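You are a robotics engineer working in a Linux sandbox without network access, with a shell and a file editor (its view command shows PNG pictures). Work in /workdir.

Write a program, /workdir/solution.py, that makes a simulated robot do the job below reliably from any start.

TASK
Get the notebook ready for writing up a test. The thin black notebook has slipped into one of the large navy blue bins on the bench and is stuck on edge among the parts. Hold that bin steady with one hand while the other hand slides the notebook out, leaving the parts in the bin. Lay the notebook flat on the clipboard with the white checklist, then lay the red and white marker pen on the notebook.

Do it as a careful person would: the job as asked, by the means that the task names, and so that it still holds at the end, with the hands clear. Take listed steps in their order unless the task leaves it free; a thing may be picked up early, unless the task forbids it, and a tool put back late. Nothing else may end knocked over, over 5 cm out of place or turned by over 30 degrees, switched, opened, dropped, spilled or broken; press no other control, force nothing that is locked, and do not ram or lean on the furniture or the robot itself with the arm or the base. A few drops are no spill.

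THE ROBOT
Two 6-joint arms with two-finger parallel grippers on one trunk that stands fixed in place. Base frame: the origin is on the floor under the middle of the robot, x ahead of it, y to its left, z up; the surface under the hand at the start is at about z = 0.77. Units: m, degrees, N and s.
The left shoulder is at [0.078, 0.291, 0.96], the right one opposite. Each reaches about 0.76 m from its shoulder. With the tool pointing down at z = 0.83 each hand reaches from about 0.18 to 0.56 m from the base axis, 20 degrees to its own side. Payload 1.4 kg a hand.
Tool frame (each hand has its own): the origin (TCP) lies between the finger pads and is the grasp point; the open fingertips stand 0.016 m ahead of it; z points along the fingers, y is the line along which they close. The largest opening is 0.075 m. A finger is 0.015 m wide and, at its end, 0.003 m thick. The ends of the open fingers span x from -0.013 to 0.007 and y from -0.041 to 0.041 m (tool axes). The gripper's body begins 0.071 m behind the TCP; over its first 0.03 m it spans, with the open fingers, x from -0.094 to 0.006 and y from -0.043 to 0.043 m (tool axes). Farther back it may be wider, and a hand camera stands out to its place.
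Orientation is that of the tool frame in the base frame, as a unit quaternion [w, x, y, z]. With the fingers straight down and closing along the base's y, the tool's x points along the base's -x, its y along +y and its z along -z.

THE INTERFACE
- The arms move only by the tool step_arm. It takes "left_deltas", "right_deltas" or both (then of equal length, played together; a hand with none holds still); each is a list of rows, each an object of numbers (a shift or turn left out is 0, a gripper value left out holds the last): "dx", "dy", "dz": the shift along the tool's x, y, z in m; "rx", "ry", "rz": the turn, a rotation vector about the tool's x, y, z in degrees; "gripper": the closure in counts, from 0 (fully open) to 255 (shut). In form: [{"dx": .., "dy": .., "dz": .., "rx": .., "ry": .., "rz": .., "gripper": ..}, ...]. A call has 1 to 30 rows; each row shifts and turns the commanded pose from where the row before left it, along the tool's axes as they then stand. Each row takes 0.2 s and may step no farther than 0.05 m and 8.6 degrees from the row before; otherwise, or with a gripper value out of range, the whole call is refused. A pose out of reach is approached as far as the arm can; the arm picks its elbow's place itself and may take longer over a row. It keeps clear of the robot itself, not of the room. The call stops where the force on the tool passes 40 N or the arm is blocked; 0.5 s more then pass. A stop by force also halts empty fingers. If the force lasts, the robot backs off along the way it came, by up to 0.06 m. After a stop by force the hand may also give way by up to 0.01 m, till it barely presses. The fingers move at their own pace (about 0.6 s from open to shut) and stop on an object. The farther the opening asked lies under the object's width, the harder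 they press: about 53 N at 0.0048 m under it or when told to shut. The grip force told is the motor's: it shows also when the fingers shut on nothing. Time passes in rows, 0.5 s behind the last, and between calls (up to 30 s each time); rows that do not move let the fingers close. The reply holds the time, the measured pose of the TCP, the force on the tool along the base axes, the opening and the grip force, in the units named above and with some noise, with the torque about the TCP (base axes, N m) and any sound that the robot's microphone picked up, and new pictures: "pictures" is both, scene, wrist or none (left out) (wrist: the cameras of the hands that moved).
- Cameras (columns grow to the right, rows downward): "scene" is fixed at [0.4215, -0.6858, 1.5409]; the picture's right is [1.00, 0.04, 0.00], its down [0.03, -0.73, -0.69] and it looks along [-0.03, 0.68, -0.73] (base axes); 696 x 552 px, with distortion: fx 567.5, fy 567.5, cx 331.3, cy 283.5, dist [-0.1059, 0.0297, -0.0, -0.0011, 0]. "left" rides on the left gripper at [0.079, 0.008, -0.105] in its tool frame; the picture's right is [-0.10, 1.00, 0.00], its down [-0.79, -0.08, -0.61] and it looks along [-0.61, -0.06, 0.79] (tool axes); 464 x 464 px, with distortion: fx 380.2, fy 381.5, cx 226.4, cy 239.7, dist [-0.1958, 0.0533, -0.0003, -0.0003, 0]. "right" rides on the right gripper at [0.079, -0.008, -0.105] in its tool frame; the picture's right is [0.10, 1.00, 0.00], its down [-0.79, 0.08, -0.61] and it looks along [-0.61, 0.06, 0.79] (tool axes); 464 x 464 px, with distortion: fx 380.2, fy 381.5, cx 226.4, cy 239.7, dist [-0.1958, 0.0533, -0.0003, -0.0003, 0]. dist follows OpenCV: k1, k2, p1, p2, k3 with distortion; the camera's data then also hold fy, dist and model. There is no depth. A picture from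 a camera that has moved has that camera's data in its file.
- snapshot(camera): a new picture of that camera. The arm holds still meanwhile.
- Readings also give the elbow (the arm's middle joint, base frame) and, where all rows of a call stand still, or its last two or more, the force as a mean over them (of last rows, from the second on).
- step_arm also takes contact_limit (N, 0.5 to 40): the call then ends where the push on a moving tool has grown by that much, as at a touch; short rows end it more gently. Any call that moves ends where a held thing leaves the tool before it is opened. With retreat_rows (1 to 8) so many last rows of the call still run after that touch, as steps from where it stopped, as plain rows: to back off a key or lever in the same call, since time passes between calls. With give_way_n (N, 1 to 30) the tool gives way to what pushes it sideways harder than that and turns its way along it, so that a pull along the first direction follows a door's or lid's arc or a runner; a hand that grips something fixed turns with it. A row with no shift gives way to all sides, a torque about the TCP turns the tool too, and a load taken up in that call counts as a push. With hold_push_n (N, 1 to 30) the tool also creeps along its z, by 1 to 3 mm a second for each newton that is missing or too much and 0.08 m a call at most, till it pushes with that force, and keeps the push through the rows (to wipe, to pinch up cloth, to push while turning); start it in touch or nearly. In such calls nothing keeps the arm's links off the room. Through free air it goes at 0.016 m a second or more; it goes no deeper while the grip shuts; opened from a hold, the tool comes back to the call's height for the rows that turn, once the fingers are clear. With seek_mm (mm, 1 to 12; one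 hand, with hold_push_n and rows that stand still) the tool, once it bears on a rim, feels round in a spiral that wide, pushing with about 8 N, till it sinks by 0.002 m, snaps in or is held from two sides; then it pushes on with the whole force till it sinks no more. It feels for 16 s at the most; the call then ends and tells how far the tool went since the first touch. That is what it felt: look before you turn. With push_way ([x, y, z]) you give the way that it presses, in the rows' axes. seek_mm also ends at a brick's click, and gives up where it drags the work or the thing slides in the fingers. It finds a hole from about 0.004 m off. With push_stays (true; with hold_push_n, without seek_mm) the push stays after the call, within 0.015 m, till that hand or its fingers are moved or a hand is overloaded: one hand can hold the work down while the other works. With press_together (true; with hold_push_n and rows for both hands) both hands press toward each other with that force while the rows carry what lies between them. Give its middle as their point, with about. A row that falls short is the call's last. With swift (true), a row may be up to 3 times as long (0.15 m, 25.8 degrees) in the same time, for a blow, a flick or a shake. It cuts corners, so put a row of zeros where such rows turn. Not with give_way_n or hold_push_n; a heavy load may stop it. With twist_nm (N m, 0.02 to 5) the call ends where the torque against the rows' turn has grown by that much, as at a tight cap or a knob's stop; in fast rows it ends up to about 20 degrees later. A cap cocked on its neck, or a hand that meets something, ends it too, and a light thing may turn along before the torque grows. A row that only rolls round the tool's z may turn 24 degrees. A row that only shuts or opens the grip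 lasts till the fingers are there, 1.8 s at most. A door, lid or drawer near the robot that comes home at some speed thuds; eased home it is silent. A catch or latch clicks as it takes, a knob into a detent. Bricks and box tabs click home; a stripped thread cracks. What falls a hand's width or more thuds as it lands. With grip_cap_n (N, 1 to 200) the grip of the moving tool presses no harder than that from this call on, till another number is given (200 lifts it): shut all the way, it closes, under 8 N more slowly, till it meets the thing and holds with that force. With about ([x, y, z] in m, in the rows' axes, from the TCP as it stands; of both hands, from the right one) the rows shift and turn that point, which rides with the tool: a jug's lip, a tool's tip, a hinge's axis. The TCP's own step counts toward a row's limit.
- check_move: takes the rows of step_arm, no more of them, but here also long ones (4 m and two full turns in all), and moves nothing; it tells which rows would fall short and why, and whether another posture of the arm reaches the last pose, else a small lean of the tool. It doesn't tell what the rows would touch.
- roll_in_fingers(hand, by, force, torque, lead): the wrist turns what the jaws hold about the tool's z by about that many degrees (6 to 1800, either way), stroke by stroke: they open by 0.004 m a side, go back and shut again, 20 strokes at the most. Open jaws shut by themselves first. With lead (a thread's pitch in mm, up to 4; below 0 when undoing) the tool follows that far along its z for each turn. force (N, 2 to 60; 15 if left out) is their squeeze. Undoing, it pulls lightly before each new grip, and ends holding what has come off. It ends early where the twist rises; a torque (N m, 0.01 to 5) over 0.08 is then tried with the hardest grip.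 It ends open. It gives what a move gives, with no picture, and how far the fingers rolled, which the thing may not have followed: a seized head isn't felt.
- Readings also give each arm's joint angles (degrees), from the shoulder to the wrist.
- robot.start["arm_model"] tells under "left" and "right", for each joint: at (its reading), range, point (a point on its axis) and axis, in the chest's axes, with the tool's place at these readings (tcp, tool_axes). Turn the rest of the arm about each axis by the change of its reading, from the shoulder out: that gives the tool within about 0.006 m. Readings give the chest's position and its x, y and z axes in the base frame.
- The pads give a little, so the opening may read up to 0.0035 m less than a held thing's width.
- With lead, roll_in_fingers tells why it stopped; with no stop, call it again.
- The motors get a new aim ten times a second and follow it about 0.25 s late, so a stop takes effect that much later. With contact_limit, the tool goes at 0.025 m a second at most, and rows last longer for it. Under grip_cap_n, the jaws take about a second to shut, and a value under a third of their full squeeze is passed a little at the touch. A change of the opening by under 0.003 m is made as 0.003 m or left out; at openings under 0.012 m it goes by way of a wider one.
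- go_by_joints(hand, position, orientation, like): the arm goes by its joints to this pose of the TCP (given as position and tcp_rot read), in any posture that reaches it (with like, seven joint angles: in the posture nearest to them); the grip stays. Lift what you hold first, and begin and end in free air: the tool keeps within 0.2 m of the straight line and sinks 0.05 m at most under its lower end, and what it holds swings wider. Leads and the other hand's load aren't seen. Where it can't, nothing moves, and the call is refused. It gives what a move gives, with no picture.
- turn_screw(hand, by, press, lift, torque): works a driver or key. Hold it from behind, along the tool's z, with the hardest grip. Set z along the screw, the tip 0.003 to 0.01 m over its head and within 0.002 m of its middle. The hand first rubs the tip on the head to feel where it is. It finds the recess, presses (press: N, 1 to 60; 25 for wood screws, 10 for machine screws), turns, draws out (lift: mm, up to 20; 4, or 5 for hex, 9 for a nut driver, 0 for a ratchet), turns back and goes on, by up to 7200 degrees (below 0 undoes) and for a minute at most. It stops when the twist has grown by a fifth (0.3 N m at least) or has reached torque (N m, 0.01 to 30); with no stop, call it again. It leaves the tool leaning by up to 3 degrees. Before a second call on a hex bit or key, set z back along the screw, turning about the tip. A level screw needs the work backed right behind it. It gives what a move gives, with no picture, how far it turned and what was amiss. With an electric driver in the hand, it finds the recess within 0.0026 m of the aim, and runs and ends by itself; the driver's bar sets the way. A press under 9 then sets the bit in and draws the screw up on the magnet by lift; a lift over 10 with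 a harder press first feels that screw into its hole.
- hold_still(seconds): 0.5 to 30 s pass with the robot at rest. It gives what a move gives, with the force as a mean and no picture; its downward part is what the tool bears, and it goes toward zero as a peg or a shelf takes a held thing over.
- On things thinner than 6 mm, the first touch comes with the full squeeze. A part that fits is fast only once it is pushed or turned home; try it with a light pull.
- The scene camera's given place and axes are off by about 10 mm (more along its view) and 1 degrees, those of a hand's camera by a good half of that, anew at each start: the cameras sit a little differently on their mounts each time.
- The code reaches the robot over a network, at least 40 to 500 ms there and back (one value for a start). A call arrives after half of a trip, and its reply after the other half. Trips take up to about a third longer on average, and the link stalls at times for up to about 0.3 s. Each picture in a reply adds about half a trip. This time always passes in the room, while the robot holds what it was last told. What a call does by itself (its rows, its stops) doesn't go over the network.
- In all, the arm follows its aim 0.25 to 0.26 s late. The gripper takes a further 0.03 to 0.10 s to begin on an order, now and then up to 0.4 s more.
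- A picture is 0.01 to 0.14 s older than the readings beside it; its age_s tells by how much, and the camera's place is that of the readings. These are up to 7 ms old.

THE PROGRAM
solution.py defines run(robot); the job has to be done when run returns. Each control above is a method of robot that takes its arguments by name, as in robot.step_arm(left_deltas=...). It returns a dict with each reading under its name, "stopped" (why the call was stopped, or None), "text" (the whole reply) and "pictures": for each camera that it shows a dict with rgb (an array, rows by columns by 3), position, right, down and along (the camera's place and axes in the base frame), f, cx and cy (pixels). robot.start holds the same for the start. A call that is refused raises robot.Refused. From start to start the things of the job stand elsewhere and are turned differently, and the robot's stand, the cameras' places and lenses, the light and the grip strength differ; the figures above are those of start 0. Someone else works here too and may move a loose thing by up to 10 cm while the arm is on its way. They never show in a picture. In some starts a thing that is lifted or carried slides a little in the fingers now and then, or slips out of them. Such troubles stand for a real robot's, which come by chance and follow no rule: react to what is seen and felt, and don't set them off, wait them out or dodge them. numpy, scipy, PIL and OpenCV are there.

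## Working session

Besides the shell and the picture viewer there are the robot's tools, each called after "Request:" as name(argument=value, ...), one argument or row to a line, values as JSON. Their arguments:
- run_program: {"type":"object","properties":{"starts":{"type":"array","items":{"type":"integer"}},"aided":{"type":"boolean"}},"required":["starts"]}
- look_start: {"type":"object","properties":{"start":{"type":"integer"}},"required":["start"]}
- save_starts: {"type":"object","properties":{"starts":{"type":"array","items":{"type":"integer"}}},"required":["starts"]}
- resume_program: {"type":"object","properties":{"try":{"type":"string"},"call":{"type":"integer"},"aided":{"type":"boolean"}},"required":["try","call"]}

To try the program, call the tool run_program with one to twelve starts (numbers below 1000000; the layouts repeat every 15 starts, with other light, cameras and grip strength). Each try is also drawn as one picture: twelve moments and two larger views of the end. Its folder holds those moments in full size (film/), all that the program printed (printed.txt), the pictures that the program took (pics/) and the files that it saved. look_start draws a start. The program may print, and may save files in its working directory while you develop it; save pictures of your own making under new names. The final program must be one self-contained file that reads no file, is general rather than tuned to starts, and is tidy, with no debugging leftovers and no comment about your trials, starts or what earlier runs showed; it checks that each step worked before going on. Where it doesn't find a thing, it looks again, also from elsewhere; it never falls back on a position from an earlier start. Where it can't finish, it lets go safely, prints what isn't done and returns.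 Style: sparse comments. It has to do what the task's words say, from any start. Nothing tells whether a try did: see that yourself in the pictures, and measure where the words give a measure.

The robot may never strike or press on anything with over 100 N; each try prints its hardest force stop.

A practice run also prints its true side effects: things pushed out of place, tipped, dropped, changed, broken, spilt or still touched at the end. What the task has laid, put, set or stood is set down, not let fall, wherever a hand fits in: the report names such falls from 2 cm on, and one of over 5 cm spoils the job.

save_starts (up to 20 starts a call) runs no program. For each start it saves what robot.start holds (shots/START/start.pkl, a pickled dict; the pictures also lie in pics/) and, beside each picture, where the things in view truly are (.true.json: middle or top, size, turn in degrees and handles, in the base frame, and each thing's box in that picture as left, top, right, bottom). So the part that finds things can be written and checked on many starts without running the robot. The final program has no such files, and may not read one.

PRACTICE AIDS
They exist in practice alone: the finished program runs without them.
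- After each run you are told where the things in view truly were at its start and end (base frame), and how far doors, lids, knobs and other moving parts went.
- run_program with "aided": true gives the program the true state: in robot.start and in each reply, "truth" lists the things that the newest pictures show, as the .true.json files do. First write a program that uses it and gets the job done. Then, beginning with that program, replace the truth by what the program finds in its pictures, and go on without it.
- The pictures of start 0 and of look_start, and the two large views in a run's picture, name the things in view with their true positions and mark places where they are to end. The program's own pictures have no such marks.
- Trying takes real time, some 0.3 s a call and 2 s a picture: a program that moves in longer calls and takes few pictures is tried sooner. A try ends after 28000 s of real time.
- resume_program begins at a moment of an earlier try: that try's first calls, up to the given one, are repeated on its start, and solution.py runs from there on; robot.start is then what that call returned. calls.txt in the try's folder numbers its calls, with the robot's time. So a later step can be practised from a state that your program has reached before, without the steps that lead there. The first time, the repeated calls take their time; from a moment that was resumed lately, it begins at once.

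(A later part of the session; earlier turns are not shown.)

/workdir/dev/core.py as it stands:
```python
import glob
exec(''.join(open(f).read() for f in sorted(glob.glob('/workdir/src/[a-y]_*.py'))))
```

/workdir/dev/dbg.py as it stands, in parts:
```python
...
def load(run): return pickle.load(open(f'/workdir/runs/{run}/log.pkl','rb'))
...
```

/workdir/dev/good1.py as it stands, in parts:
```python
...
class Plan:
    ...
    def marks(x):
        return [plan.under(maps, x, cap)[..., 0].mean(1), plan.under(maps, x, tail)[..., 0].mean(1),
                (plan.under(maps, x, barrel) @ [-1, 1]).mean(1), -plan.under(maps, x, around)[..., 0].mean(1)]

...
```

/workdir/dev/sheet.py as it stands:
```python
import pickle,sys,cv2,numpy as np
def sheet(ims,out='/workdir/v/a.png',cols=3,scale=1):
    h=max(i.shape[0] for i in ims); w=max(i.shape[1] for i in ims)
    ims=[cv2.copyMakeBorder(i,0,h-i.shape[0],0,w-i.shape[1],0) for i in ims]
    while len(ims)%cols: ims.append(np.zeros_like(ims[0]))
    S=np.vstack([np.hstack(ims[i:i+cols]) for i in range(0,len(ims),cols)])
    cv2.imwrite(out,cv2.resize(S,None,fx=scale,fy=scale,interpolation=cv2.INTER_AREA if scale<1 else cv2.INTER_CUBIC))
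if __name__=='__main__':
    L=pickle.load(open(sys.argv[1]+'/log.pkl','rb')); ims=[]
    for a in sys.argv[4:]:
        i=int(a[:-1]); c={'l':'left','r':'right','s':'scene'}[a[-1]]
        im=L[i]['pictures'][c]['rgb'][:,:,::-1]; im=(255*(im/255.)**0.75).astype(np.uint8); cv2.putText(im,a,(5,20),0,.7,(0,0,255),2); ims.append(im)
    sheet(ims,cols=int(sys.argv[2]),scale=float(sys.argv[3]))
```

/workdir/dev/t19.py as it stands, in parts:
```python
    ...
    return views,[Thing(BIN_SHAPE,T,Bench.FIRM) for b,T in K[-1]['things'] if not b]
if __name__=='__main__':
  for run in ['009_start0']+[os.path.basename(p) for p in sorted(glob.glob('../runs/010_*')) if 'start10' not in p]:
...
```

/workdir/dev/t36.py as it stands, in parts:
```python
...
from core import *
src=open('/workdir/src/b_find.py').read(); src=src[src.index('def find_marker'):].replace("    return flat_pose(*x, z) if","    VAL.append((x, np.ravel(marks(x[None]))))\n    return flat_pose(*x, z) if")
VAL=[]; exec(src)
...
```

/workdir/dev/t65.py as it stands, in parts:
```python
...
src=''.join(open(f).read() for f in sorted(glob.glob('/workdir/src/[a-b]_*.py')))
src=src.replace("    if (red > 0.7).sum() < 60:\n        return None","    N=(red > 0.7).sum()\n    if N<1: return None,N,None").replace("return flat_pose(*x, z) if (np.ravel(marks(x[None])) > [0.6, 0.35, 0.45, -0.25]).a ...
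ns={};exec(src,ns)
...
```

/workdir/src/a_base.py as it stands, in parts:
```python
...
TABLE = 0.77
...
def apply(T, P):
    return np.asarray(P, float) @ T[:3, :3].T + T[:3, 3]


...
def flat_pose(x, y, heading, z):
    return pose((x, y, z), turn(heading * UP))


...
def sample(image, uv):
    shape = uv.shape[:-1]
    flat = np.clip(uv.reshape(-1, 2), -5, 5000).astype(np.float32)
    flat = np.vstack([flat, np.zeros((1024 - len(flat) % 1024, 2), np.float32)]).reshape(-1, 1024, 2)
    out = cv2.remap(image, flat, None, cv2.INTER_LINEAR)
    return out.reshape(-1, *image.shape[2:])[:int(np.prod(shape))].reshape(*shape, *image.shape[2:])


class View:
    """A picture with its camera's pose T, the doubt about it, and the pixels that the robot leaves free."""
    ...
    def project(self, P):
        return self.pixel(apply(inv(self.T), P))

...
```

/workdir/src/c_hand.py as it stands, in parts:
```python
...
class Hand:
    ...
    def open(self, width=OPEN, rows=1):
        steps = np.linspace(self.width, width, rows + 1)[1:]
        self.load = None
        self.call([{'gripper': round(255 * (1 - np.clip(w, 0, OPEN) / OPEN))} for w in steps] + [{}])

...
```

View /workdir/v/ends.png

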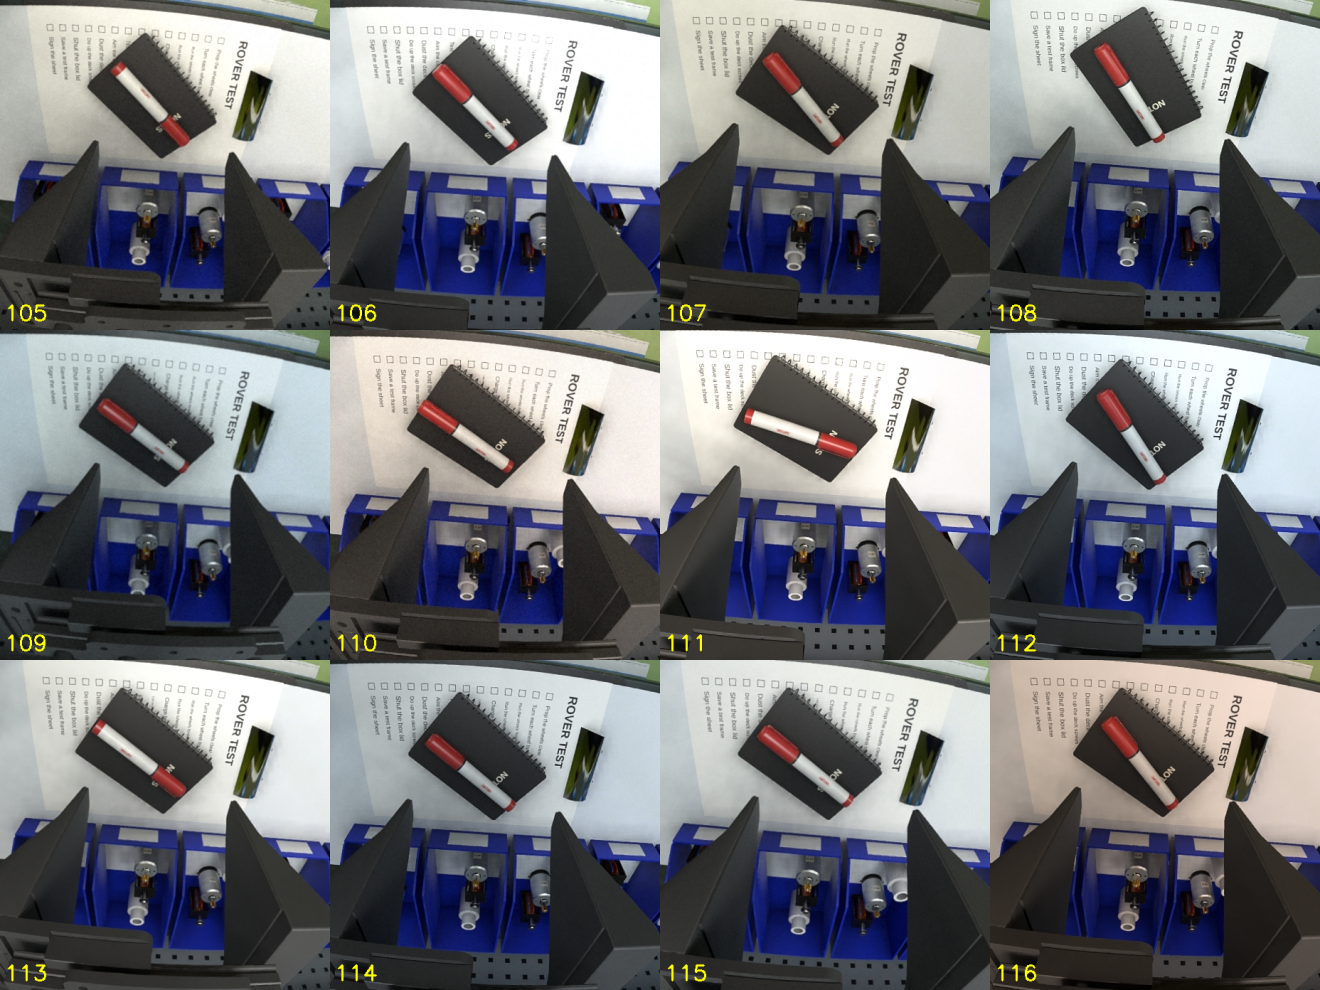

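View /workdir/v/m105.png

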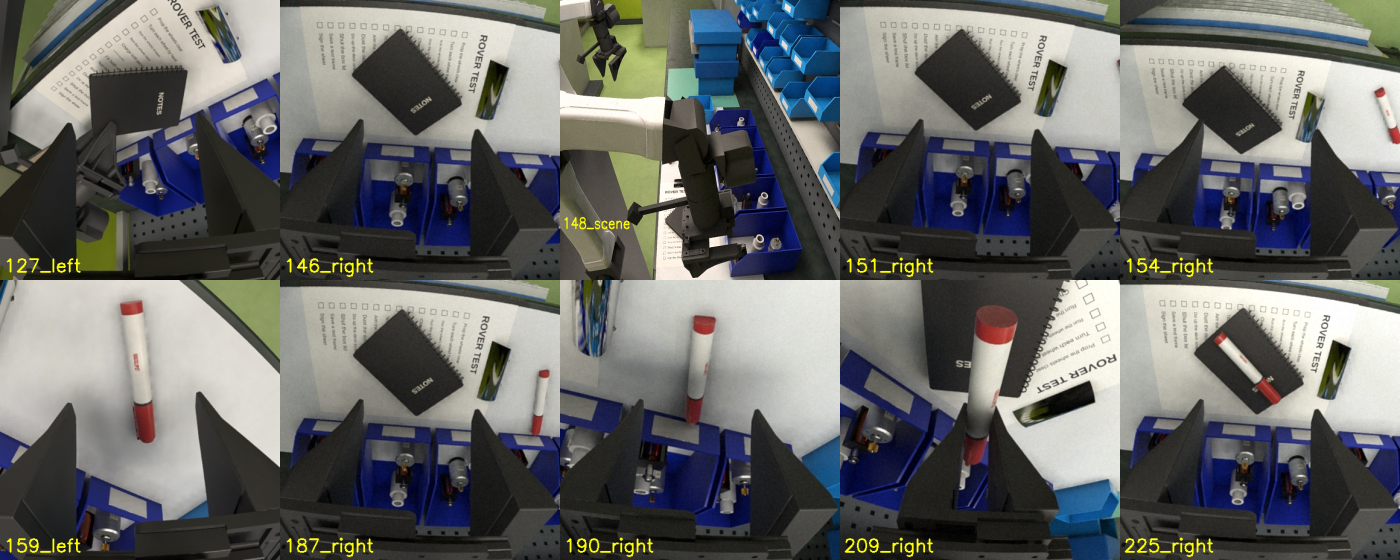

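Request:
run_program(
  starts=[117,118,119,120,121,122,123,124,125,126,127,128],
)

```text
start 117: the program ran to its end; ended at 298 s after 183 calls; force stops 0; side effects: none; picture: runs/030_start117/film.png
truly, at the start (base frame, m): large navy bin middle [0.714, 0.065, 0.82], turned -116.0 degrees; notebook middle [0.687, 0.088, 0.836], turned -98.0 degrees; clipboard middle [0.355, -0.168, 0.779], turned -26.0 degrees; marker pen middle [0.516, 0.08, 0.779], turned 6.0 degrees; small motor middle [0.502, -0.233, 0.811], turned -116.0 degrees; nylon bush middle [0.56, -0.111, 0.811], turned -116.0 degrees; small solenoid middle [0.595, -0.038, 0.811], turned -116.0 degrees; small solenoid middle [0.552, -0.255, 0.811], turned -116.0 degrees; small solenoid middle [0.433, -0.377, 0.811], turned -116.0 degrees; small motor middle [0.6, -0.155, 0.811], turned -116.0 degrees; large navy bin middle [0.552, -0.273, 0.82], turned -116.0 degrees; large navy bin middle [0.606, -0.161, 0.82], turned -116.0 degrees; nylon bush middle [0.645, -0.062, 0.811], turned -116.0 degrees; nylon bush middle [0.489, -0.387, 0.811], turned -116.0 degrees
truly, at the end (base frame, m): large navy bin middle [0.715, 0.065, 0.82], turned -116.0 degrees; notebook middle [0.333, -0.168, 0.78], turned -56.0 degrees; clipboard middle [0.355, -0.168, 0.779], turned -26.0 degrees; marker pen middle [0.339, -0.177, 0.797], turned -147.0 degrees; wooden strip middle [0.23, -0.48, 0.775], turned -116.0 degrees; small solenoid middle [0.433, -0.377, 0.811], turned -116.0 degrees; nylon bush middle [0.489, -0.387, 0.811], turned -116.0 degrees; large navy bin middle [0.498, -0.386, 0.82], turned -116.0 degrees; small motor middle [0.537, -0.415, 0.811], turned -116.0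 degrees; small motor middle [0.502, -0.233, 0.811], turned -116.0 degrees; small sky blue bin middle [0.634, -0.496, 1.074], turned -116.0 degrees; large navy bin middle [0.552, -0.273, 0.82], turned -116.0 degrees; small solenoid middle [0.552, -0.255, 0.811], turned -116.0 degrees; nylon bush middle [0.598, -0.287, 0.811], turned -116.0 degrees
truly, parts that move: top workshop drawer slides from 0 (shut) to 400 (open) mm: 0 at the start, 0 to 0 on the way, 0 at the end; second workshop drawer slides from 0 (shut) to 400 (open) mm: 0 at the start, 0 to 0 on the way, 0 at the end
Trouble: the notebook has slid in the fingers
Done.

start 118: the program ran to its end; ended at 291 s after 164 calls; force stops 0; side effects: none; picture: runs/030_start118/film.png
truly, at the start (base frame, m): large navy bin middle [0.714, 0.065, 0.82], turned -116.0 degrees; notebook middle [0.687, 0.088, 0.836], turned -98.0 degrees; clipboard middle [0.355, -0.168, 0.779], turned -26.0 degrees; marker pen middle [0.426, 0.098, 0.779], turned 28.0 degrees; small motor middle [0.502, -0.233, 0.811], turned -116.0 degrees; nylon bush middle [0.56, -0.111, 0.811], turned -116.0 degrees; small solenoid middle [0.595, -0.038, 0.811], turned -116.0 degrees; small solenoid middle [0.552, -0.255, 0.811], turned -116.0 degrees; small solenoid middle [0.433, -0.377, 0.811], turned -116.0 degrees; small motor middle [0.6, -0.155, 0.811], turned -116.0 degrees; large navy bin middle [0.552, -0.273, 0.82], turned -116.0 degrees; large navy bin middle [0.606, -0.161, 0.82], turned -116.0 degrees; nylon bush middle [0.645, -0.062, 0.811], turned -116.0 degrees; nylon bush middle [0.489, -0.387, 0.811], turned -116.0 degrees; nylon bush middle [0.598, -0.287, 0.811], turned -116.0 degrees
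truly, at the end (base frame, m): large navy bin middle [0.715, 0.064, 0.82], turned -116.0 degrees; notebook middle [0.347, -0.164, 0.78], turned -78.0 degrees; clipboard middle [0.355, -0.168, 0.779], turned -26.0 degrees; marker pen middle [0.351, -0.169, 0.796], turned 12.0 degrees; wooden strip middle [0.23, -0.48, 0.775], turned -116.0 degrees; small solenoid middle [0.433, -0.377, 0.811], turned -116.0 degrees; nylon bush middle [0.489, -0.387, 0.811], turned -116.0 degrees; large navy bin middle [0.498, -0.386, 0.82], turned -116.0 degrees; small motor middle [0.537, -0.415, 0.811], turned -116.0 degrees; small motor middle [0.502, -0.233, 0.811], turned -116.0 degrees; small solenoid middle [0.552, -0.255, 0.811], turned -116.0 degrees; large navy bin middle [0.552, -0.273, 0.82], turned -116.0 degrees; small sky blue bin middle [0.634, -0.496, 1.074], turned -116.0 degrees; nylon bush middle [0.598, -0.287, 0.811], turned -116.0 degrees
truly, parts that move: top workshop drawer slides from 0 (shut) to 400 (open) mm: 0 at the start, 0 to 0 on the way, 0 at the end
Done.

start 119: the program ran to its end; ended at 297 s after 177 calls; force stops 0; side effects: none; picture: runs/030_start119/film.png
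truly, at the start (base frame, m): large navy bin middle [0.714, 0.065, 0.82], turned -116.0 degrees; notebook middle [0.687, 0.088, 0.836], turned -98.0 degrees; clipboard middle [0.355, -0.168, 0.779], turned -26.0 degrees; marker pen middle [0.442, 0.056, 0.779], turned -174.0 degrees; small motor middle [0.502, -0.233, 0.811], turned -116.0 degrees; nylon bush middle [0.56, -0.111, 0.811], turned -116.0 degrees; small solenoid middle [0.595, -0.038, 0.811], turned -116.0 degrees; small solenoid middle [0.552, -0.255, 0.811], turned -116.0 degrees; small motor middle [0.6, -0.155, 0.811], turned -116.0 degrees; small solenoid middle [0.433, -0.377, 0.811], turned -116.0 degrees; large navy bin middle [0.552, -0.273, 0.82], turned -116.0 degrees; large navy bin middle [0.606, -0.161, 0.82], turned -116.0 degrees; nylon bush middle [0.645, -0.062, 0.811], turned -116.0 degrees; nylon bush middle [0.489, -0.387, 0.811], turned -116.0 degrees
truly, at the end (base frame, m): large navy bin middle [0.715, 0.064, 0.82], turned -116.0 degrees; notebook middle [0.354, -0.173, 0.78], turned -65.0 degrees; clipboard middle [0.355, -0.168, 0.779], turned -26.0 degrees; marker pen middle [0.345, -0.179, 0.796], turned -155.0 degrees; wooden strip middle [0.23, -0.48, 0.775], turned -116.0 degrees; small solenoid middle [0.433, -0.377, 0.811], turned -116.0 degrees; nylon bush middle [0.489, -0.387, 0.811], turned -116.0 degrees; large navy bin middle [0.498, -0.386, 0.82], turned -116.0 degrees; small motor middle [0.537, -0.415, 0.811], turned -116.0 degrees; small motor middle [0.502, -0.233, 0.811], turned -116.0 degrees; small sky blue bin middle [0.634, -0.496, 1.074], turned -116.0 degrees; large navy bin middle [0.552, -0.273, 0.82], turned -116.0 degrees; small solenoid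 middle [0.552, -0.255, 0.811], turned -116.0 degrees; nylon bush middle [0.598, -0.287, 0.811], turned -116.0 degrees
truly, parts that move: top workshop drawer slides from 0 (shut) to 400 (open) mm: 0 at the start, 0 to 0 on the way, 0 at the end
Done.

start 120: the program ran to its end; ended at 340 s after 207 calls; force stops 0; side effects: none; picture: runs/030_start120/film.png
truly, at the start (base frame, m): large navy bin middle [0.714, 0.065, 0.82], turned -116.0 degrees; notebook middle [0.687, 0.088, 0.836], turned -98.0 degrees; clipboard middle [0.355, -0.168, 0.779], turned -26.0 degrees; marker pen middle [0.458, 0.092, 0.779], turned 16.0 degrees; small motor middle [0.502, -0.233, 0.811], turned -116.0 degrees; nylon bush middle [0.56, -0.111, 0.811], turned -116.0 degrees; small solenoid middle [0.595, -0.038, 0.811], turned -116.0 degrees; small solenoid middle [0.552, -0.255, 0.811], turned -116.0 degrees; small solenoid middle [0.433, -0.377, 0.811], turned -116.0 degrees; small motor middle [0.6, -0.155, 0.811], turned -116.0 degrees; large navy bin middle [0.552, -0.273, 0.82], turned -116.0 degrees; large navy bin middle [0.606, -0.161, 0.82], turned -116.0 degrees; nylon bush middle [0.489, -0.387, 0.811], turned -116.0 degrees; nylon bush middle [0.645, -0.062, 0.811], turned -116.0 degrees; nylon bush middle [0.598, -0.287, 0.811], turned -116.0 degrees; large navy bin middle [0.498, -0.386, 0.82], turned -116.0 degrees
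truly, at the end (base frame, m): large navy bin middle [0.715, 0.065, 0.82], turned -115.0 degrees; notebook middle [0.357, -0.163, 0.78], turned -65.0 degrees; clipboard middle [0.355, -0.168, 0.779], turned -26.0 degrees; marker pen middle [0.353, -0.167, 0.796], turned -155.0 degrees; wooden strip middle [0.23, -0.48, 0.775], turned -116.0 degrees; small solenoid middle [0.433, -0.377, 0.811], turned -116.0 degrees; nylon bush middle [0.489, -0.387, 0.811], turned -116.0 degrees; large navy bin middle [0.498, -0.386, 0.82], turned -116.0 degrees; small motor middle [0.537, -0.415, 0.811], turned -116.0 degrees; small motor middle [0.502, -0.233, 0.811], turned -116.0 degrees; small solenoid middle [0.552, -0.255, 0.811], turned -116.0 degrees; large navy bin middle [0.552, -0.273, 0.82], turned -116.0 degrees; small sky blue bin middle [0.634, -0.496, 1.074], turned -116.0 degrees; nylon bush middle [0.598, -0.287, 0.811], turned -116.0 degrees
truly, parts that move: top workshop drawer slides from 0 (shut) to 400 (open) mm: 0 at the start, 0 to 0 on the way, 0 at the end
Done.

start 121: the program ran to its end; ended at 457 s after 244 calls; force stops 0; side effects: none; picture: runs/030_start121/film.png
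truly, at the start (base frame, m): large navy bin middle [0.714, 0.065, 0.82], turned -116.0 degrees; notebook middle [0.687, 0.088, 0.836], turned -98.0 degrees; clipboard middle [0.355, -0.168, 0.779], turned -26.0 degrees; marker pen middle [0.395, 0.065, 0.779], turned 178.0 degrees; small motor middle [0.502, -0.233, 0.811], turned -116.0 degrees; nylon bush middle [0.56, -0.111, 0.811], turned -116.0 degrees; small solenoid middle [0.552, -0.255, 0.811], turned -116.0 degrees; small solenoid middle [0.433, -0.377, 0.811], turned -116.0 degrees; small solenoid middle [0.595, -0.038, 0.811], turned -116.0 degrees; small motor middle [0.6, -0.155, 0.811], turned -116.0 degrees; large navy bin middle [0.552, -0.273, 0.82], turned -116.0 degrees; large navy bin middle [0.606, -0.161, 0.82], turned -116.0 degrees; small motor middle [0.654, 0.084, 0.811], turned -116.0 degrees; nylon bush middle [0.489, -0.387, 0.811], turned -116.0 degrees; nylon bush middle [0.645, -0.062, 0.811], turned -116.0 degrees; nylon bush middle [0.598, -0.287, 0.811], turned -116.0 degrees
truly, at the end (base frame, m): large navy bin middle [0.714, 0.064, 0.82], turned -115.0 degrees; notebook middle [0.355, -0.163, 0.78], turned -54.0 degrees; clipboard middle [0.355, -0.168, 0.779], turned -26.0 degrees; marker pen middle [0.354, -0.166, 0.796], turned -145.0 degrees; wooden strip middle [0.23, -0.48, 0.775], turned -116.0 degrees; small solenoid middle [0.433, -0.377, 0.811], turned -116.0 degrees; nylon bush middle [0.489, -0.387, 0.811], turned -116.0 degrees; large navy bin middle [0.498, -0.386, 0.82], turned -116.0 degrees; small motor middle [0.537, -0.415, 0.811], turned -116.0 degrees; small motor middle [0.502, -0.233, 0.811], turned -116.0 degrees; small solenoid middle [0.552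, -0.255, 0.811], turned -116.0 degrees; large navy bin middle [0.552, -0.273, 0.82], turned -116.0 degrees; small sky blue bin middle [0.634, -0.496, 1.074], turned -116.0 degrees; nylon bush middle [0.598, -0.287, 0.811], turned -116.0 degrees
truly, parts that move: top workshop drawer slides from 0 (shut) to 400 (open) mm: 0 at the start, 0 to 0 on the way, 0 at the end
Trouble: the marker keeps moving
Done.

start 122: the program ran to its end; ended at 445 s after 228 calls; force stops 0; side effects: none; picture: runs/030_start122/film.png
truly, at the start (base frame, m): large navy bin middle [0.714, 0.065, 0.82], turned -116.0 degrees; notebook middle [0.687, 0.088, 0.836], turned -98.0 degrees; clipboard middle [0.355, -0.168, 0.779], turned -26.0 degrees; marker pen middle [0.463, 0.13, 0.779], turned -36.0 degrees; small motor middle [0.502, -0.233, 0.811], turned -116.0 degrees; nylon bush middle [0.56, -0.111, 0.811], turned -116.0 degrees; small solenoid middle [0.433, -0.377, 0.811], turned -116.0 degrees; small solenoid middle [0.552, -0.255, 0.811], turned -116.0 degrees; small solenoid middle [0.595, -0.038, 0.811], turned -116.0 degrees; small motor middle [0.6, -0.155, 0.811], turned -116.0 degrees; large navy bin middle [0.552, -0.273, 0.82], turned -116.0 degrees; small motor middle [0.654, 0.084, 0.811], turned -116.0 degrees; large navy bin middle [0.606, -0.161, 0.82], turned -116.0 degrees; nylon bush middle [0.489, -0.387, 0.811], turned -116.0 degrees; large navy bin middle [0.498, -0.386, 0.82], turned -116.0 degrees; nylon bush middle [0.598, -0.287, 0.811], turned -116.0 degrees
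truly, at the end (base frame, m): large navy bin middle [0.713, 0.064, 0.82], turned -115.0 degrees; notebook middle [0.335, -0.17, 0.78], turned -54.0 degrees; clipboard middle [0.355, -0.168, 0.779], turned -26.0 degrees; marker pen middle [0.341, -0.178, 0.796], turned 51.0 degrees; wooden strip middle [0.23, -0.48, 0.775], turned -116.0 degrees; small solenoid middle [0.433, -0.377, 0.811], turned -116.0 degrees; nylon bush middle [0.489, -0.387, 0.811], turned -116.0 degrees; large navy bin middle [0.498, -0.386, 0.82], turned -116.0 degrees; small motor middle [0.537, -0.415, 0.811], turned -116.0 degrees; small motor middle [0.502, -0.233, 0.811], turned -116.0 degrees; small solenoid middle [0.552, -0.255, 0.811], turned -116.0 degrees; large navy bin middle [0.552, -0.273, 0.82], turned -116.0 degrees; small sky blue bin middle [0.634, -0.496, 1.074], turned -116.0 degrees; nylon bush middle [0.598, -0.287, 0.811], turned -116.0 degrees
truly, parts that move: top workshop drawer slides from 0 (shut) to 400 (open) mm: 0 at the start, 0 to 0 on the way, 0 at the end
Trouble: the notebook has slid in the fingers
Trouble: the left hand does not hold its load
Done.

start 123: the program ran to its end; ended at 290 s after 172 calls; force stops 0; side effects: none; picture: runs/030_start123/film.png
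truly, at the start (base frame, m): large navy bin middle [0.714, 0.065, 0.82], turned -116.0 degrees; notebook middle [0.687, 0.088, 0.836], turned -98.0 degrees; clipboard middle [0.355, -0.168, 0.779], turned -26.0 degrees; marker pen middle [0.464, 0.191, 0.779], turned 29.0 degrees; small motor middle [0.502, -0.233, 0.811], turned -116.0 degrees; nylon bush middle [0.56, -0.111, 0.811], turned -116.0 degrees; small solenoid middle [0.595, -0.038, 0.811], turned -116.0 degrees; small solenoid middle [0.552, -0.255, 0.811], turned -116.0 degrees; small motor middle [0.6, -0.155, 0.811], turned -116.0 degrees; small solenoid middle [0.433, -0.377, 0.811], turned -116.0 degrees; large navy bin middle [0.552, -0.273, 0.82], turned -116.0 degrees; large navy bin middle [0.606, -0.161, 0.82], turned -116.0 degrees; nylon bush middle [0.645, -0.062, 0.811], turned -116.0 degrees; nylon bush middle [0.489, -0.387, 0.811], turned -116.0 degrees; nylon bush middle [0.598, -0.287, 0.811], turned -116.0 degrees; small solenoid middle [0.645, -0.189, 0.811], turned -116.0 degrees
truly, at the end (base frame, m): large navy bin middle [0.716, 0.066, 0.82], turned -116.0 degrees; notebook middle [0.356, -0.167, 0.78], turned -74.0 degrees; clipboard middle [0.355, -0.168, 0.779], turned -26.0 degrees; marker pen middle [0.356, -0.172, 0.796], turned -164.0 degrees; wooden strip middle [0.23, -0.48, 0.775], turned -116.0 degrees; small solenoid middle [0.433, -0.377, 0.811], turned -116.0 degrees; nylon bush middle [0.489, -0.387, 0.811], turned -116.0 degrees; large navy bin middle [0.498, -0.386, 0.82], turned -116.0 degrees; small motor middle [0.537, -0.415, 0.811], turned -116.0 degrees; small motor middle [0.502, -0.233, 0.811], turned -116.0 degrees; small solenoid middle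 [0.552, -0.255, 0.811], turned -116.0 degrees; large navy bin middle [0.552, -0.273, 0.82], turned -116.0 degrees; small sky blue bin middle [0.634, -0.496, 1.074], turned -116.0 degrees; nylon bush middle [0.598, -0.287, 0.811], turned -116.0 degrees
truly, parts that move: top workshop drawer slides from 0 (shut) to 400 (open) mm: 0 at the start, 0 to 0 on the way, 0 at the end
Done.

start 124: the program ran to its end; ended at 304 s after 177 calls; force stops 0; side effects: none; picture: runs/030_start124/film.png
truly, at the start (base frame, m): large navy bin middle [0.714, 0.065, 0.82], turned -116.0 degrees; notebook middle [0.687, 0.088, 0.836], turned -98.0 degrees; clipboard middle [0.355, -0.168, 0.779], turned -26.0 degrees; marker pen middle [0.424, 0.115, 0.779], turned 20.0 degrees; small motor middle [0.502, -0.233, 0.811], turned -116.0 degrees; nylon bush middle [0.56, -0.111, 0.811], turned -116.0 degrees; small solenoid middle [0.433, -0.377, 0.811], turned -116.0 degrees; small solenoid middle [0.552, -0.255, 0.811], turned -116.0 degrees; small solenoid middle [0.595, -0.038, 0.811], turned -116.0 degrees; small motor middle [0.6, -0.155, 0.811], turned -116.0 degrees; large navy bin middle [0.552, -0.273, 0.82], turned -116.0 degrees; large navy bin middle [0.606, -0.161, 0.82], turned -116.0 degrees; nylon bush middle [0.489, -0.387, 0.811], turned -116.0 degrees; small motor middle [0.654, 0.084, 0.811], turned -116.0 degrees; nylon bush middle [0.645, -0.062, 0.811], turned -116.0 degrees; large navy bin middle [0.498, -0.386, 0.82], turned -116.0 degrees
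truly, at the end (base frame, m): large navy bin middle [0.714, 0.065, 0.82], turned -116.0 degrees; notebook middle [0.361, -0.167, 0.78], turned -59.0 degrees; clipboard middle [0.355, -0.168, 0.779], turned -26.0 degrees; marker pen middle [0.364, -0.171, 0.795], turned 30.0 degrees; wooden strip middle [0.23, -0.48, 0.775], turned -116.0 degrees; small solenoid middle [0.433, -0.377, 0.811], turned -116.0 degrees; nylon bush middle [0.489, -0.387, 0.811], turned -116.0 degrees; large navy bin middle [0.498, -0.386, 0.82], turned -116.0 degrees; small motor middle [0.537, -0.415, 0.811], turned -116.0 degrees; small motor middle [0.502, -0.233, 0.811], turned -116.0 degrees; small solenoid middle [0.552, -0.255, 0.811], turned -116.0 degrees; large navy bin middle [0.552, -0.273, 0.82], turned -116.0 degrees; small sky blue bin middle [0.634, -0.496, 1.074], turned -116.0 degrees; nylon bush middle [0.598, -0.287, 0.811], turned -116.0 degrees
truly, parts that move: top workshop drawer slides from 0 (shut) to 400 (open) mm: 0 at the start, 0 to 0 on the way, 0 at the end
Done.

start 125: the program ran to its end; ended at 363 s after 178 calls; force stops 0; side effects: none; picture: runs/030_start125/film.png
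truly, at the start (base frame, m): large navy bin middle [0.714, 0.065, 0.82], turned -116.0 degrees; notebook middle [0.687, 0.088, 0.836], turned -98.0 degrees; clipboard middle [0.355, -0.168, 0.779], turned -26.0 degrees; marker pen middle [0.508, 0.286, 0.779], turned 112.0 degrees; small motor middle [0.502, -0.233, 0.811], turned -116.0 degrees; nylon bush middle [0.56, -0.111, 0.811], turned -116.0 degrees; small solenoid middle [0.595, -0.038, 0.811], turned -116.0 degrees; small solenoid middle [0.552, -0.255, 0.811], turned -116.0 degrees; small solenoid middle [0.433, -0.377, 0.811], turned -116.0 degrees; small motor middle [0.6, -0.155, 0.811], turned -116.0 degrees; large navy bin middle [0.552, -0.273, 0.82], turned -116.0 degrees; small motor middle [0.654, 0.084, 0.811], turned -116.0 degrees; large navy bin middle [0.606, -0.161, 0.82], turned -116.0 degrees; nylon bush middle [0.645, -0.062, 0.811], turned -116.0 degrees; nylon bush middle [0.489, -0.387, 0.811], turned -116.0 degrees
truly, at the end (base frame, m): large navy bin middle [0.714, 0.064, 0.82], turned -116.0 degrees; notebook middle [0.352, -0.163, 0.78], turned -58.0 degrees; clipboard middle [0.355, -0.168, 0.779], turned -26.0 degrees; marker pen middle [0.354, -0.166, 0.796], turned -164.0 degrees; wooden strip middle [0.23, -0.48, 0.775], turned -116.0 degrees; small solenoid middle [0.433, -0.377, 0.811], turned -116.0 degrees; nylon bush middle [0.489, -0.387, 0.811], turned -116.0 degrees; large navy bin middle [0.498, -0.386, 0.82], turned -116.0 degrees; small motor middle [0.537, -0.415, 0.811], turned -116.0 degrees; small motor middle [0.502, -0.233, 0.811], turned -116.0 degrees; small solenoid middle [0.552, -0.255, 0.811], turned -116.0 degrees; large navy bin middle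 [0.552, -0.273, 0.82], turned -116.0 degrees; small sky blue bin middle [0.634, -0.496, 1.074], turned -116.0 degrees; nylon bush middle [0.598, -0.287, 0.811], turned -116.0 degrees
truly, parts that move: top workshop drawer slides from 0 (shut) to 400 (open) mm: 0 at the start, 0 to 0 on the way, 0 at the end
Done.

start 126: the program ran to its end; ended at 339 s after 173 calls; force stops 0; side effects: none; picture: runs/030_start126/film.png
truly, at the start (base frame, m): large navy bin middle [0.714, 0.065, 0.82], turned -116.0 degrees; notebook middle [0.687, 0.088, 0.836], turned -98.0 degrees; clipboard middle [0.355, -0.168, 0.779], turned -26.0 degrees; marker pen middle [0.485, 0.184, 0.779], turned 90.0 degrees; small motor middle [0.502, -0.233, 0.811], turned -116.0 degrees; nylon bush middle [0.56, -0.111, 0.811], turned -116.0 degrees; small solenoid middle [0.433, -0.377, 0.811], turned -116.0 degrees; small solenoid middle [0.552, -0.255, 0.811], turned -116.0 degrees; small solenoid middle [0.595, -0.038, 0.811], turned -116.0 degrees; small motor middle [0.6, -0.155, 0.811], turned -116.0 degrees; large navy bin middle [0.552, -0.273, 0.82], turned -116.0 degrees; small motor middle [0.654, 0.084, 0.811], turned -116.0 degrees; large navy bin middle [0.606, -0.161, 0.82], turned -116.0 degrees; nylon bush middle [0.489, -0.387, 0.811], turned -116.0 degrees
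truly, at the end (base frame, m): large navy bin middle [0.715, 0.065, 0.82], turned -116.0 degrees; notebook middle [0.356, -0.163, 0.78], turned -60.0 degrees; clipboard middle [0.355, -0.168, 0.779], turned -26.0 degrees; marker pen middle [0.36, -0.167, 0.796], turned -150.0 degrees; wooden strip middle [0.23, -0.48, 0.775], turned -116.0 degrees; small solenoid middle [0.433, -0.377, 0.811], turned -116.0 degrees; nylon bush middle [0.489, -0.387, 0.811], turned -116.0 degrees; large navy bin middle [0.498, -0.386, 0.82], turned -116.0 degrees; small motor middle [0.537, -0.415, 0.811], turned -116.0 degrees; small motor middle [0.502, -0.233, 0.811], turned -116.0 degrees; small sky blue bin middle [0.634, -0.496, 1.074], turned -116.0 degrees; small solenoid middle [0.552, -0.255, 0.811], turned -116.0 degrees; large navy bin middle [0.552, -0.273, 0.82], turned -116.0 degrees; nylon bush middle [0.598, -0.287, 0.811], turned -116.0 degrees
truly, parts that move: top workshop drawer slides from 0 (shut) to 400 (open) mm: 0 at the start, 0 to 0 on the way, 0 at the end
Done.

start 127: the program ran to its end; ended at 273 s after 162 calls; force stops 0; side effects: none; picture: runs/030_start127/film.png
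truly, at the start (base frame, m): large navy bin middle [0.714, 0.065, 0.82], turned -116.0 degrees; notebook middle [0.687, 0.088, 0.836], turned -98.0 degrees; clipboard middle [0.355, -0.168, 0.779], turned -26.0 degrees; marker pen middle [0.463, 0.183, 0.779], turned -108.0 degrees; small solenoid middle [0.433, -0.377, 0.811], turned -116.0 degrees; small motor middle [0.502, -0.232, 0.811], turned -116.0 degrees; nylon bush middle [0.489, -0.387, 0.811], turned -116.0 degrees; large navy bin middle [0.499, -0.386, 0.82], turned -116.0 degrees; small solenoid middle [0.552, -0.255, 0.811], turned -116.0 degrees; large navy bin middle [0.553, -0.273, 0.82], turned -116.0 degrees; small motor middle [0.537, -0.415, 0.811], turned -116.0 degrees; nylon bush middle [0.598, -0.287, 0.811], turned -116.0 degrees; nylon bush middle [0.56, -0.111, 0.811], turned -116.0 degrees; small motor middle [0.6, -0.155, 0.811], turned -116.0 degrees; large navy bin middle [0.606, -0.16, 0.82], turned -116.0 degrees; small solenoid middle [0.645, -0.189, 0.811], turned -116.0 degrees
truly, at the end (base frame, m): large navy bin middle [0.714, 0.065, 0.82], turned -116.0 degrees; notebook middle [0.356, -0.162, 0.78], turned -61.0 degrees; clipboard middle [0.355, -0.168, 0.779], turned -26.0 degrees; marker pen middle [0.356, -0.165, 0.796], turned -167.0 degrees; wooden strip middle [0.23, -0.48, 0.775], turned -115.0 degrees; small solenoid middle [0.433, -0.377, 0.811], turned -116.0 degrees; nylon bush middle [0.489, -0.387, 0.811], turned -116.0 degrees; large navy bin middle [0.499, -0.386, 0.82], turned -116.0 degrees; small motor middle [0.537, -0.415, 0.811], turned -116.0 degrees; small motor middle [0.502, -0.232, 0.811], turned -116.0 degrees; small solenoid middle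 [0.552, -0.255, 0.811], turned -116.0 degrees; large navy bin middle [0.553, -0.273, 0.82], turned -116.0 degrees; small sky blue bin middle [0.634, -0.496, 1.074], turned -116.0 degrees; nylon bush middle [0.598, -0.287, 0.811], turned -116.0 degrees
truly, parts that move: top workshop drawer slides from 0 (shut) to 400 (open) mm: 0 at the start, 0 to 0 on the way, 0 at the end
Done.

start 128: the program ran to its end; ended at 279 s after 162 calls; force stops 0; side effects: none; picture: runs/030_start128/film.png
truly, at the start (base frame, m): large navy bin middle [0.714, 0.065, 0.82], turned -116.0 degrees; notebook middle [0.687, 0.088, 0.836], turned -98.0 degrees; clipboard middle [0.355, -0.168, 0.779], turned -26.0 degrees; marker pen middle [0.403, 0.056, 0.779], turned 5.0 degrees; small motor middle [0.502, -0.233, 0.811], turned -116.0 degrees; nylon bush middle [0.56, -0.111, 0.811], turned -116.0 degrees; small solenoid middle [0.595, -0.038, 0.811], turned -116.0 degrees; small solenoid middle [0.552, -0.255, 0.811], turned -116.0 degrees; small solenoid middle [0.433, -0.377, 0.811], turned -116.0 degrees; small motor middle [0.6, -0.155, 0.811], turned -116.0 degrees; large navy bin middle [0.552, -0.273, 0.82], turned -116.0 degrees; large navy bin middle [0.606, -0.161, 0.82], turned -116.0 degrees; small motor middle [0.654, 0.084, 0.811], turned -116.0 degrees; nylon bush middle [0.645, -0.062, 0.811], turned -116.0 degrees; nylon bush middle [0.489, -0.387, 0.811], turned -116.0 degrees
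truly, at the end (base frame, m): large navy bin middle [0.715, 0.065, 0.82], turned -116.0 degrees; notebook middle [0.355, -0.174, 0.78], turned -65.0 degrees; clipboard middle [0.355, -0.168, 0.779], turned -26.0 degrees; marker pen middle [0.356, -0.178, 0.796], turned 24.0 degrees; wooden strip middle [0.23, -0.48, 0.775], turned -116.0 degrees; small solenoid middle [0.433, -0.377, 0.811], turned -116.0 degrees; nylon bush middle [0.489, -0.387, 0.811], turned -116.0 degrees; large navy bin middle [0.498, -0.386, 0.82], turned -116.0 degrees; small motor middle [0.537, -0.415, 0.811], turned -116.0 degrees; small motor middle [0.502, -0.233, 0.811], turned -116.0 degrees; small solenoid middle [0.552, -0.255, 0.811], turned -116.0 degrees; large navy bin middle [0.552, -0.273, 0.82], turned -116.0 degrees; small sky blue bin middle [0.634, -0.496, 1.074], turned -116.0 degrees; nylon bush middle [0.598, -0.287, 0.811], turned -116.0 degrees
truly, parts that move: top workshop drawer slides from 0 (shut) to 400 (open) mm: 0 at the start, 0 to 0 on the way, 0 at the end; second workshop drawer slides from 0 (shut) to 400 (open) mm: 0 at the start, 0 to 0 on the way, 0 at the end
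Done.
```

```bash
cd /workdir; python3 - <<'EOF'
import cv2,glob,numpy as np,os
def tile(ims,cols,size):
    ims=[cv2.resize(i,(size,size),interpolation=cv2.INTER_AREA) for i in ims]
    ims+=[np.zeros_like(ims[0])]*(-len(ims)%cols)
    return np.vstack([np.hstack(ims[i:i+cols]) for i in range(0,len(ims),cols)])
def rd(p,t):
    im=cv2.imread(p); cv2.putText(im,t,(6,450),0,1,(0,255,255),2); return im
cv2.imwrite('v/ends2.png',tile([rd(sorted(glob.glob(f'runs/030_start{s}/pics/*.png'))[-1],str(s)) for s in range(117,129)],6,230))
f=sorted(glob.glob('runs/030_start121/pics/*.png'))[-20:]
cv2.imwrite('v/m121.png',tile([rd(p,os.path.basename(p)[:-4]) for p in f],5,280))
f=sorted(glob.glob('runs/030_start122/pics/*.png'))[-10:]
cv2.imwrite('v/m122.png',tile([rd(p,os.path.basename(p)[:-4]) for p in f],5,260))
EOF
```

```text
(no output)
```

View /workdir/v/m121.png

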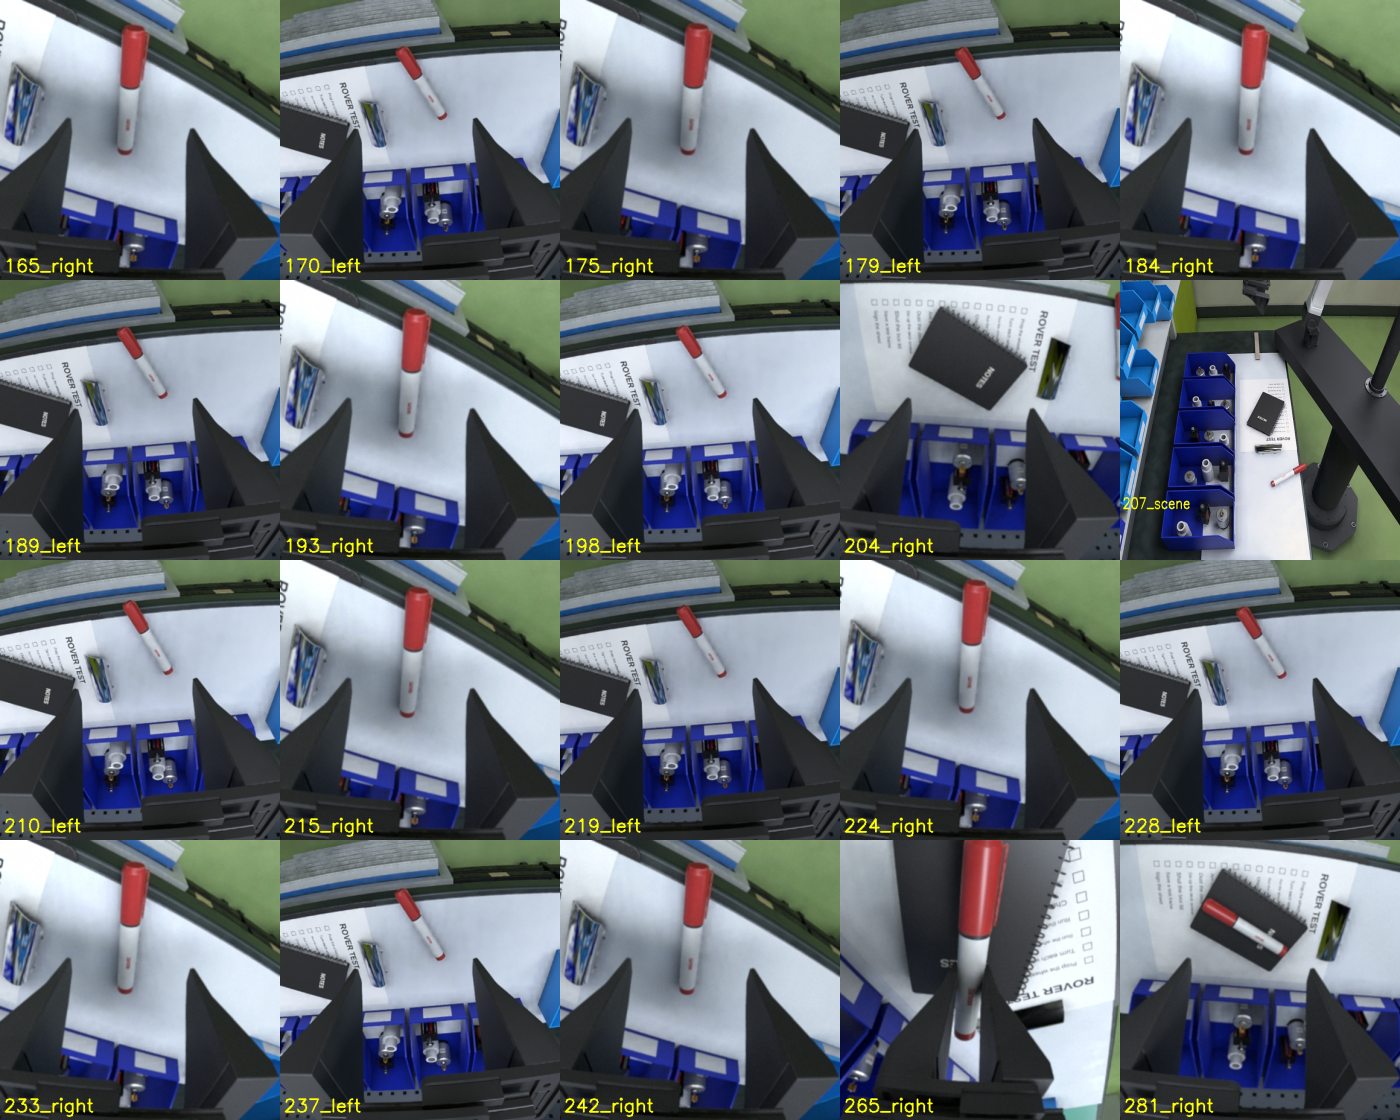

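View /workdir/v/m122.png

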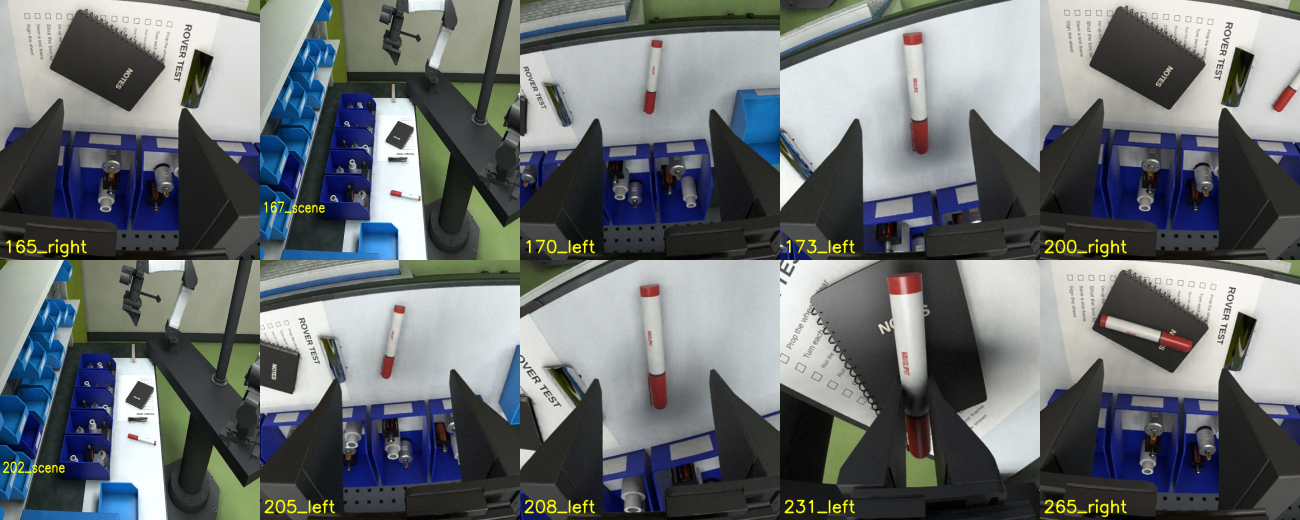

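View /workdir/v/ends2.png

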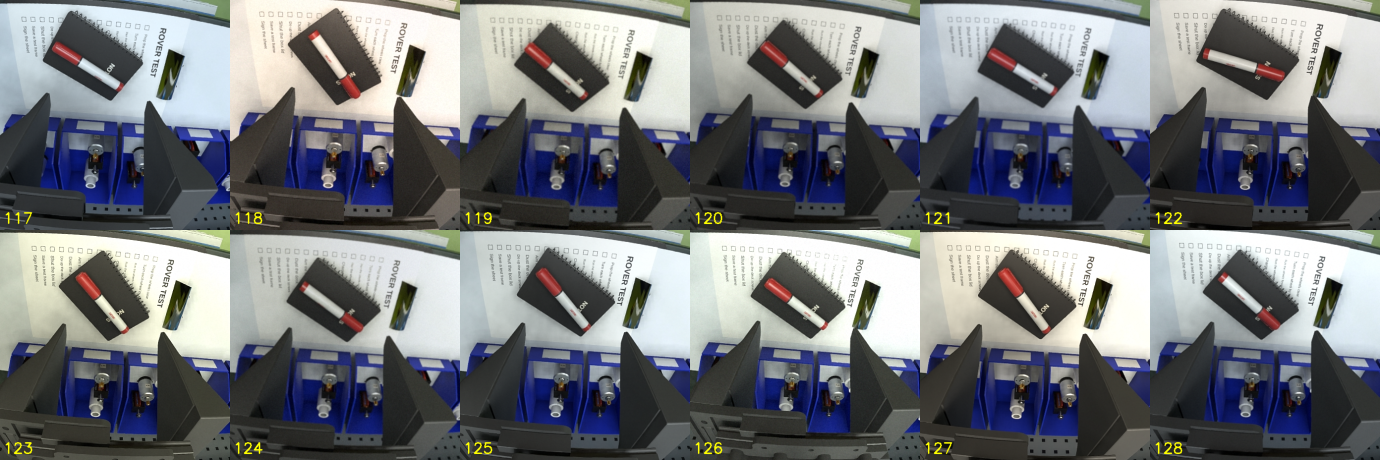

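```bash
cd /workdir/dev; cat ../runs/030_start121/pics/165_right.json | head -c 700; echo; cat > t72.py <<'EOF'
"""t72.py: the marker finder's marks on saved pictures"""
from dbg import *
from core import *
import inspect,re,glob,os
src=open('/workdir/src/b_find.py').read()
body=src[src.index('def find_marker'):]
body=body.replace('def find_marker','def probe').rsplit('    return flat_pose',1)[0]+'    return x, np.ravel(marks(x[None])), maps, plan, (cap, tail, barrel, around)\n'
exec(body)
def pic(p):
    d=json.load(open(p[:-4]+'.json')); d=d.get('camera',d) if isinstance(d.get('camera'),dict) else d
    d['rgb']=cv2.imread(p)[:,:,::-1].copy(); return d
if __name__=='__main__':
  for n in '165_right 175_right 184_right 193_right 215_right 224_right 233_right 242_right 170_left'.split():
    v=View(pic(f'/workdir/runs/030_start121/pics/{n}.png'))
    x,m,maps,plan,parts=probe(v)
    print(n,x.round(3),m.round(2),'tail rgb',sample(v.rgb,v.project(apply(flat_pose(*x,TABLE+.009),[[-0.063,0,0],[-0.02,0,0],[0.04,0,0],[0,0.05,0]]))).round().tolist())
EOF
python3 t72.py
```

```text
{"position": [0.2684, 0.0688, 0.955], "right": [0.0009, 0.9983, 0.0593], "down": [0.6976, -0.0431, 0.7153], "along": [0.7165, 0.0408, -0.6963], "f": 380.2, "cx": 226.4, "cy": 239.7, "fy": 381.5, "dist": [-0.1958, 0.0533, -0.0003, -0.0003, 0], "model": "radial", "age_s": 0.024}
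165_right [0.396 0.072 3.045] [ 0.96  0.31  0.98 -0.04] tail rgb [[100.0, 59.0, 63.0], [115.0, 88.0, 93.0], [184.0, 62.0, 65.0], [129.0, 140.0, 151.0]]
175_right [0.397 0.072 3.045] [ 0.97  0.3   0.98 -0.04] tail rgb [[90.0, 54.0, 59.0], [110.0, 84.0, 89.0], [171.0, 57.0, 59.0], [122.0, 132.0, 143.0]]
184_right [0.397 0.072 3.047] [ 0.96  0.32  0.98 -0.05] tail rgb [[106.0, 62.0, 67.0], [123.0, 95.0, 100.0], [194.0, 66.0, 67.0], [136.0, 148.0, 160.0]]
193_right [0.397 0.071 3.044] [ 0.96  0.33  0.98 -0.05] tail rgb [[101.0, 58.0, 62.0], [116.0, 90.0, 96.0], [183.0, 62.0, 63.0], [131.0, 141.0, 153.0]]
215_right [0.397 0.071 3.044] [ 0.96  0.33  0.98 -0.05] tail rgb [[96.0, 54.0, 59.0], [109.0, 84.0, 90.0], [176.0, 59.0, 60.0], [126.0, 136.0, 148.0]]
224_right [0.397 0.072 3.048] [ 0.96  0.33  0.98 -0.05] tail rgb [[98.0, 52.0, 57.0], [114.0, 86.0, 92.0], [179.0, 60.0, 61.0], [129.0, 140.0, 152.0]]
233_right [0.397 0.072 3.04 ] [ 0.97  0.34  0.98 -0.04] tail rgb [[101.0, 60.0, 64.0], [125.0, 96.0, 101.0], [189.0, 65.0, 66.0], [135.0, 146.0, 158.0]]
242_right [0.397 0.072 3.047] [ 0.96  0.36  0.98 -0.05] tail rgb [[91.0, 48.0, 52.0], [107.0, 82.0, 88.0], [172.0, 56.0, 58.0], [123.0, 133.0, 144.0]]
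170_left [ 0.405  0.064 -3.088] [ 0.96  0.51  0.99 -0.03] tail rgb [[129.0, 50.0, 54.0], [161.0, 137.0, 146.0], [155.0, 56.0, 58.0], [170.0, 181.0, 196.0]]
```

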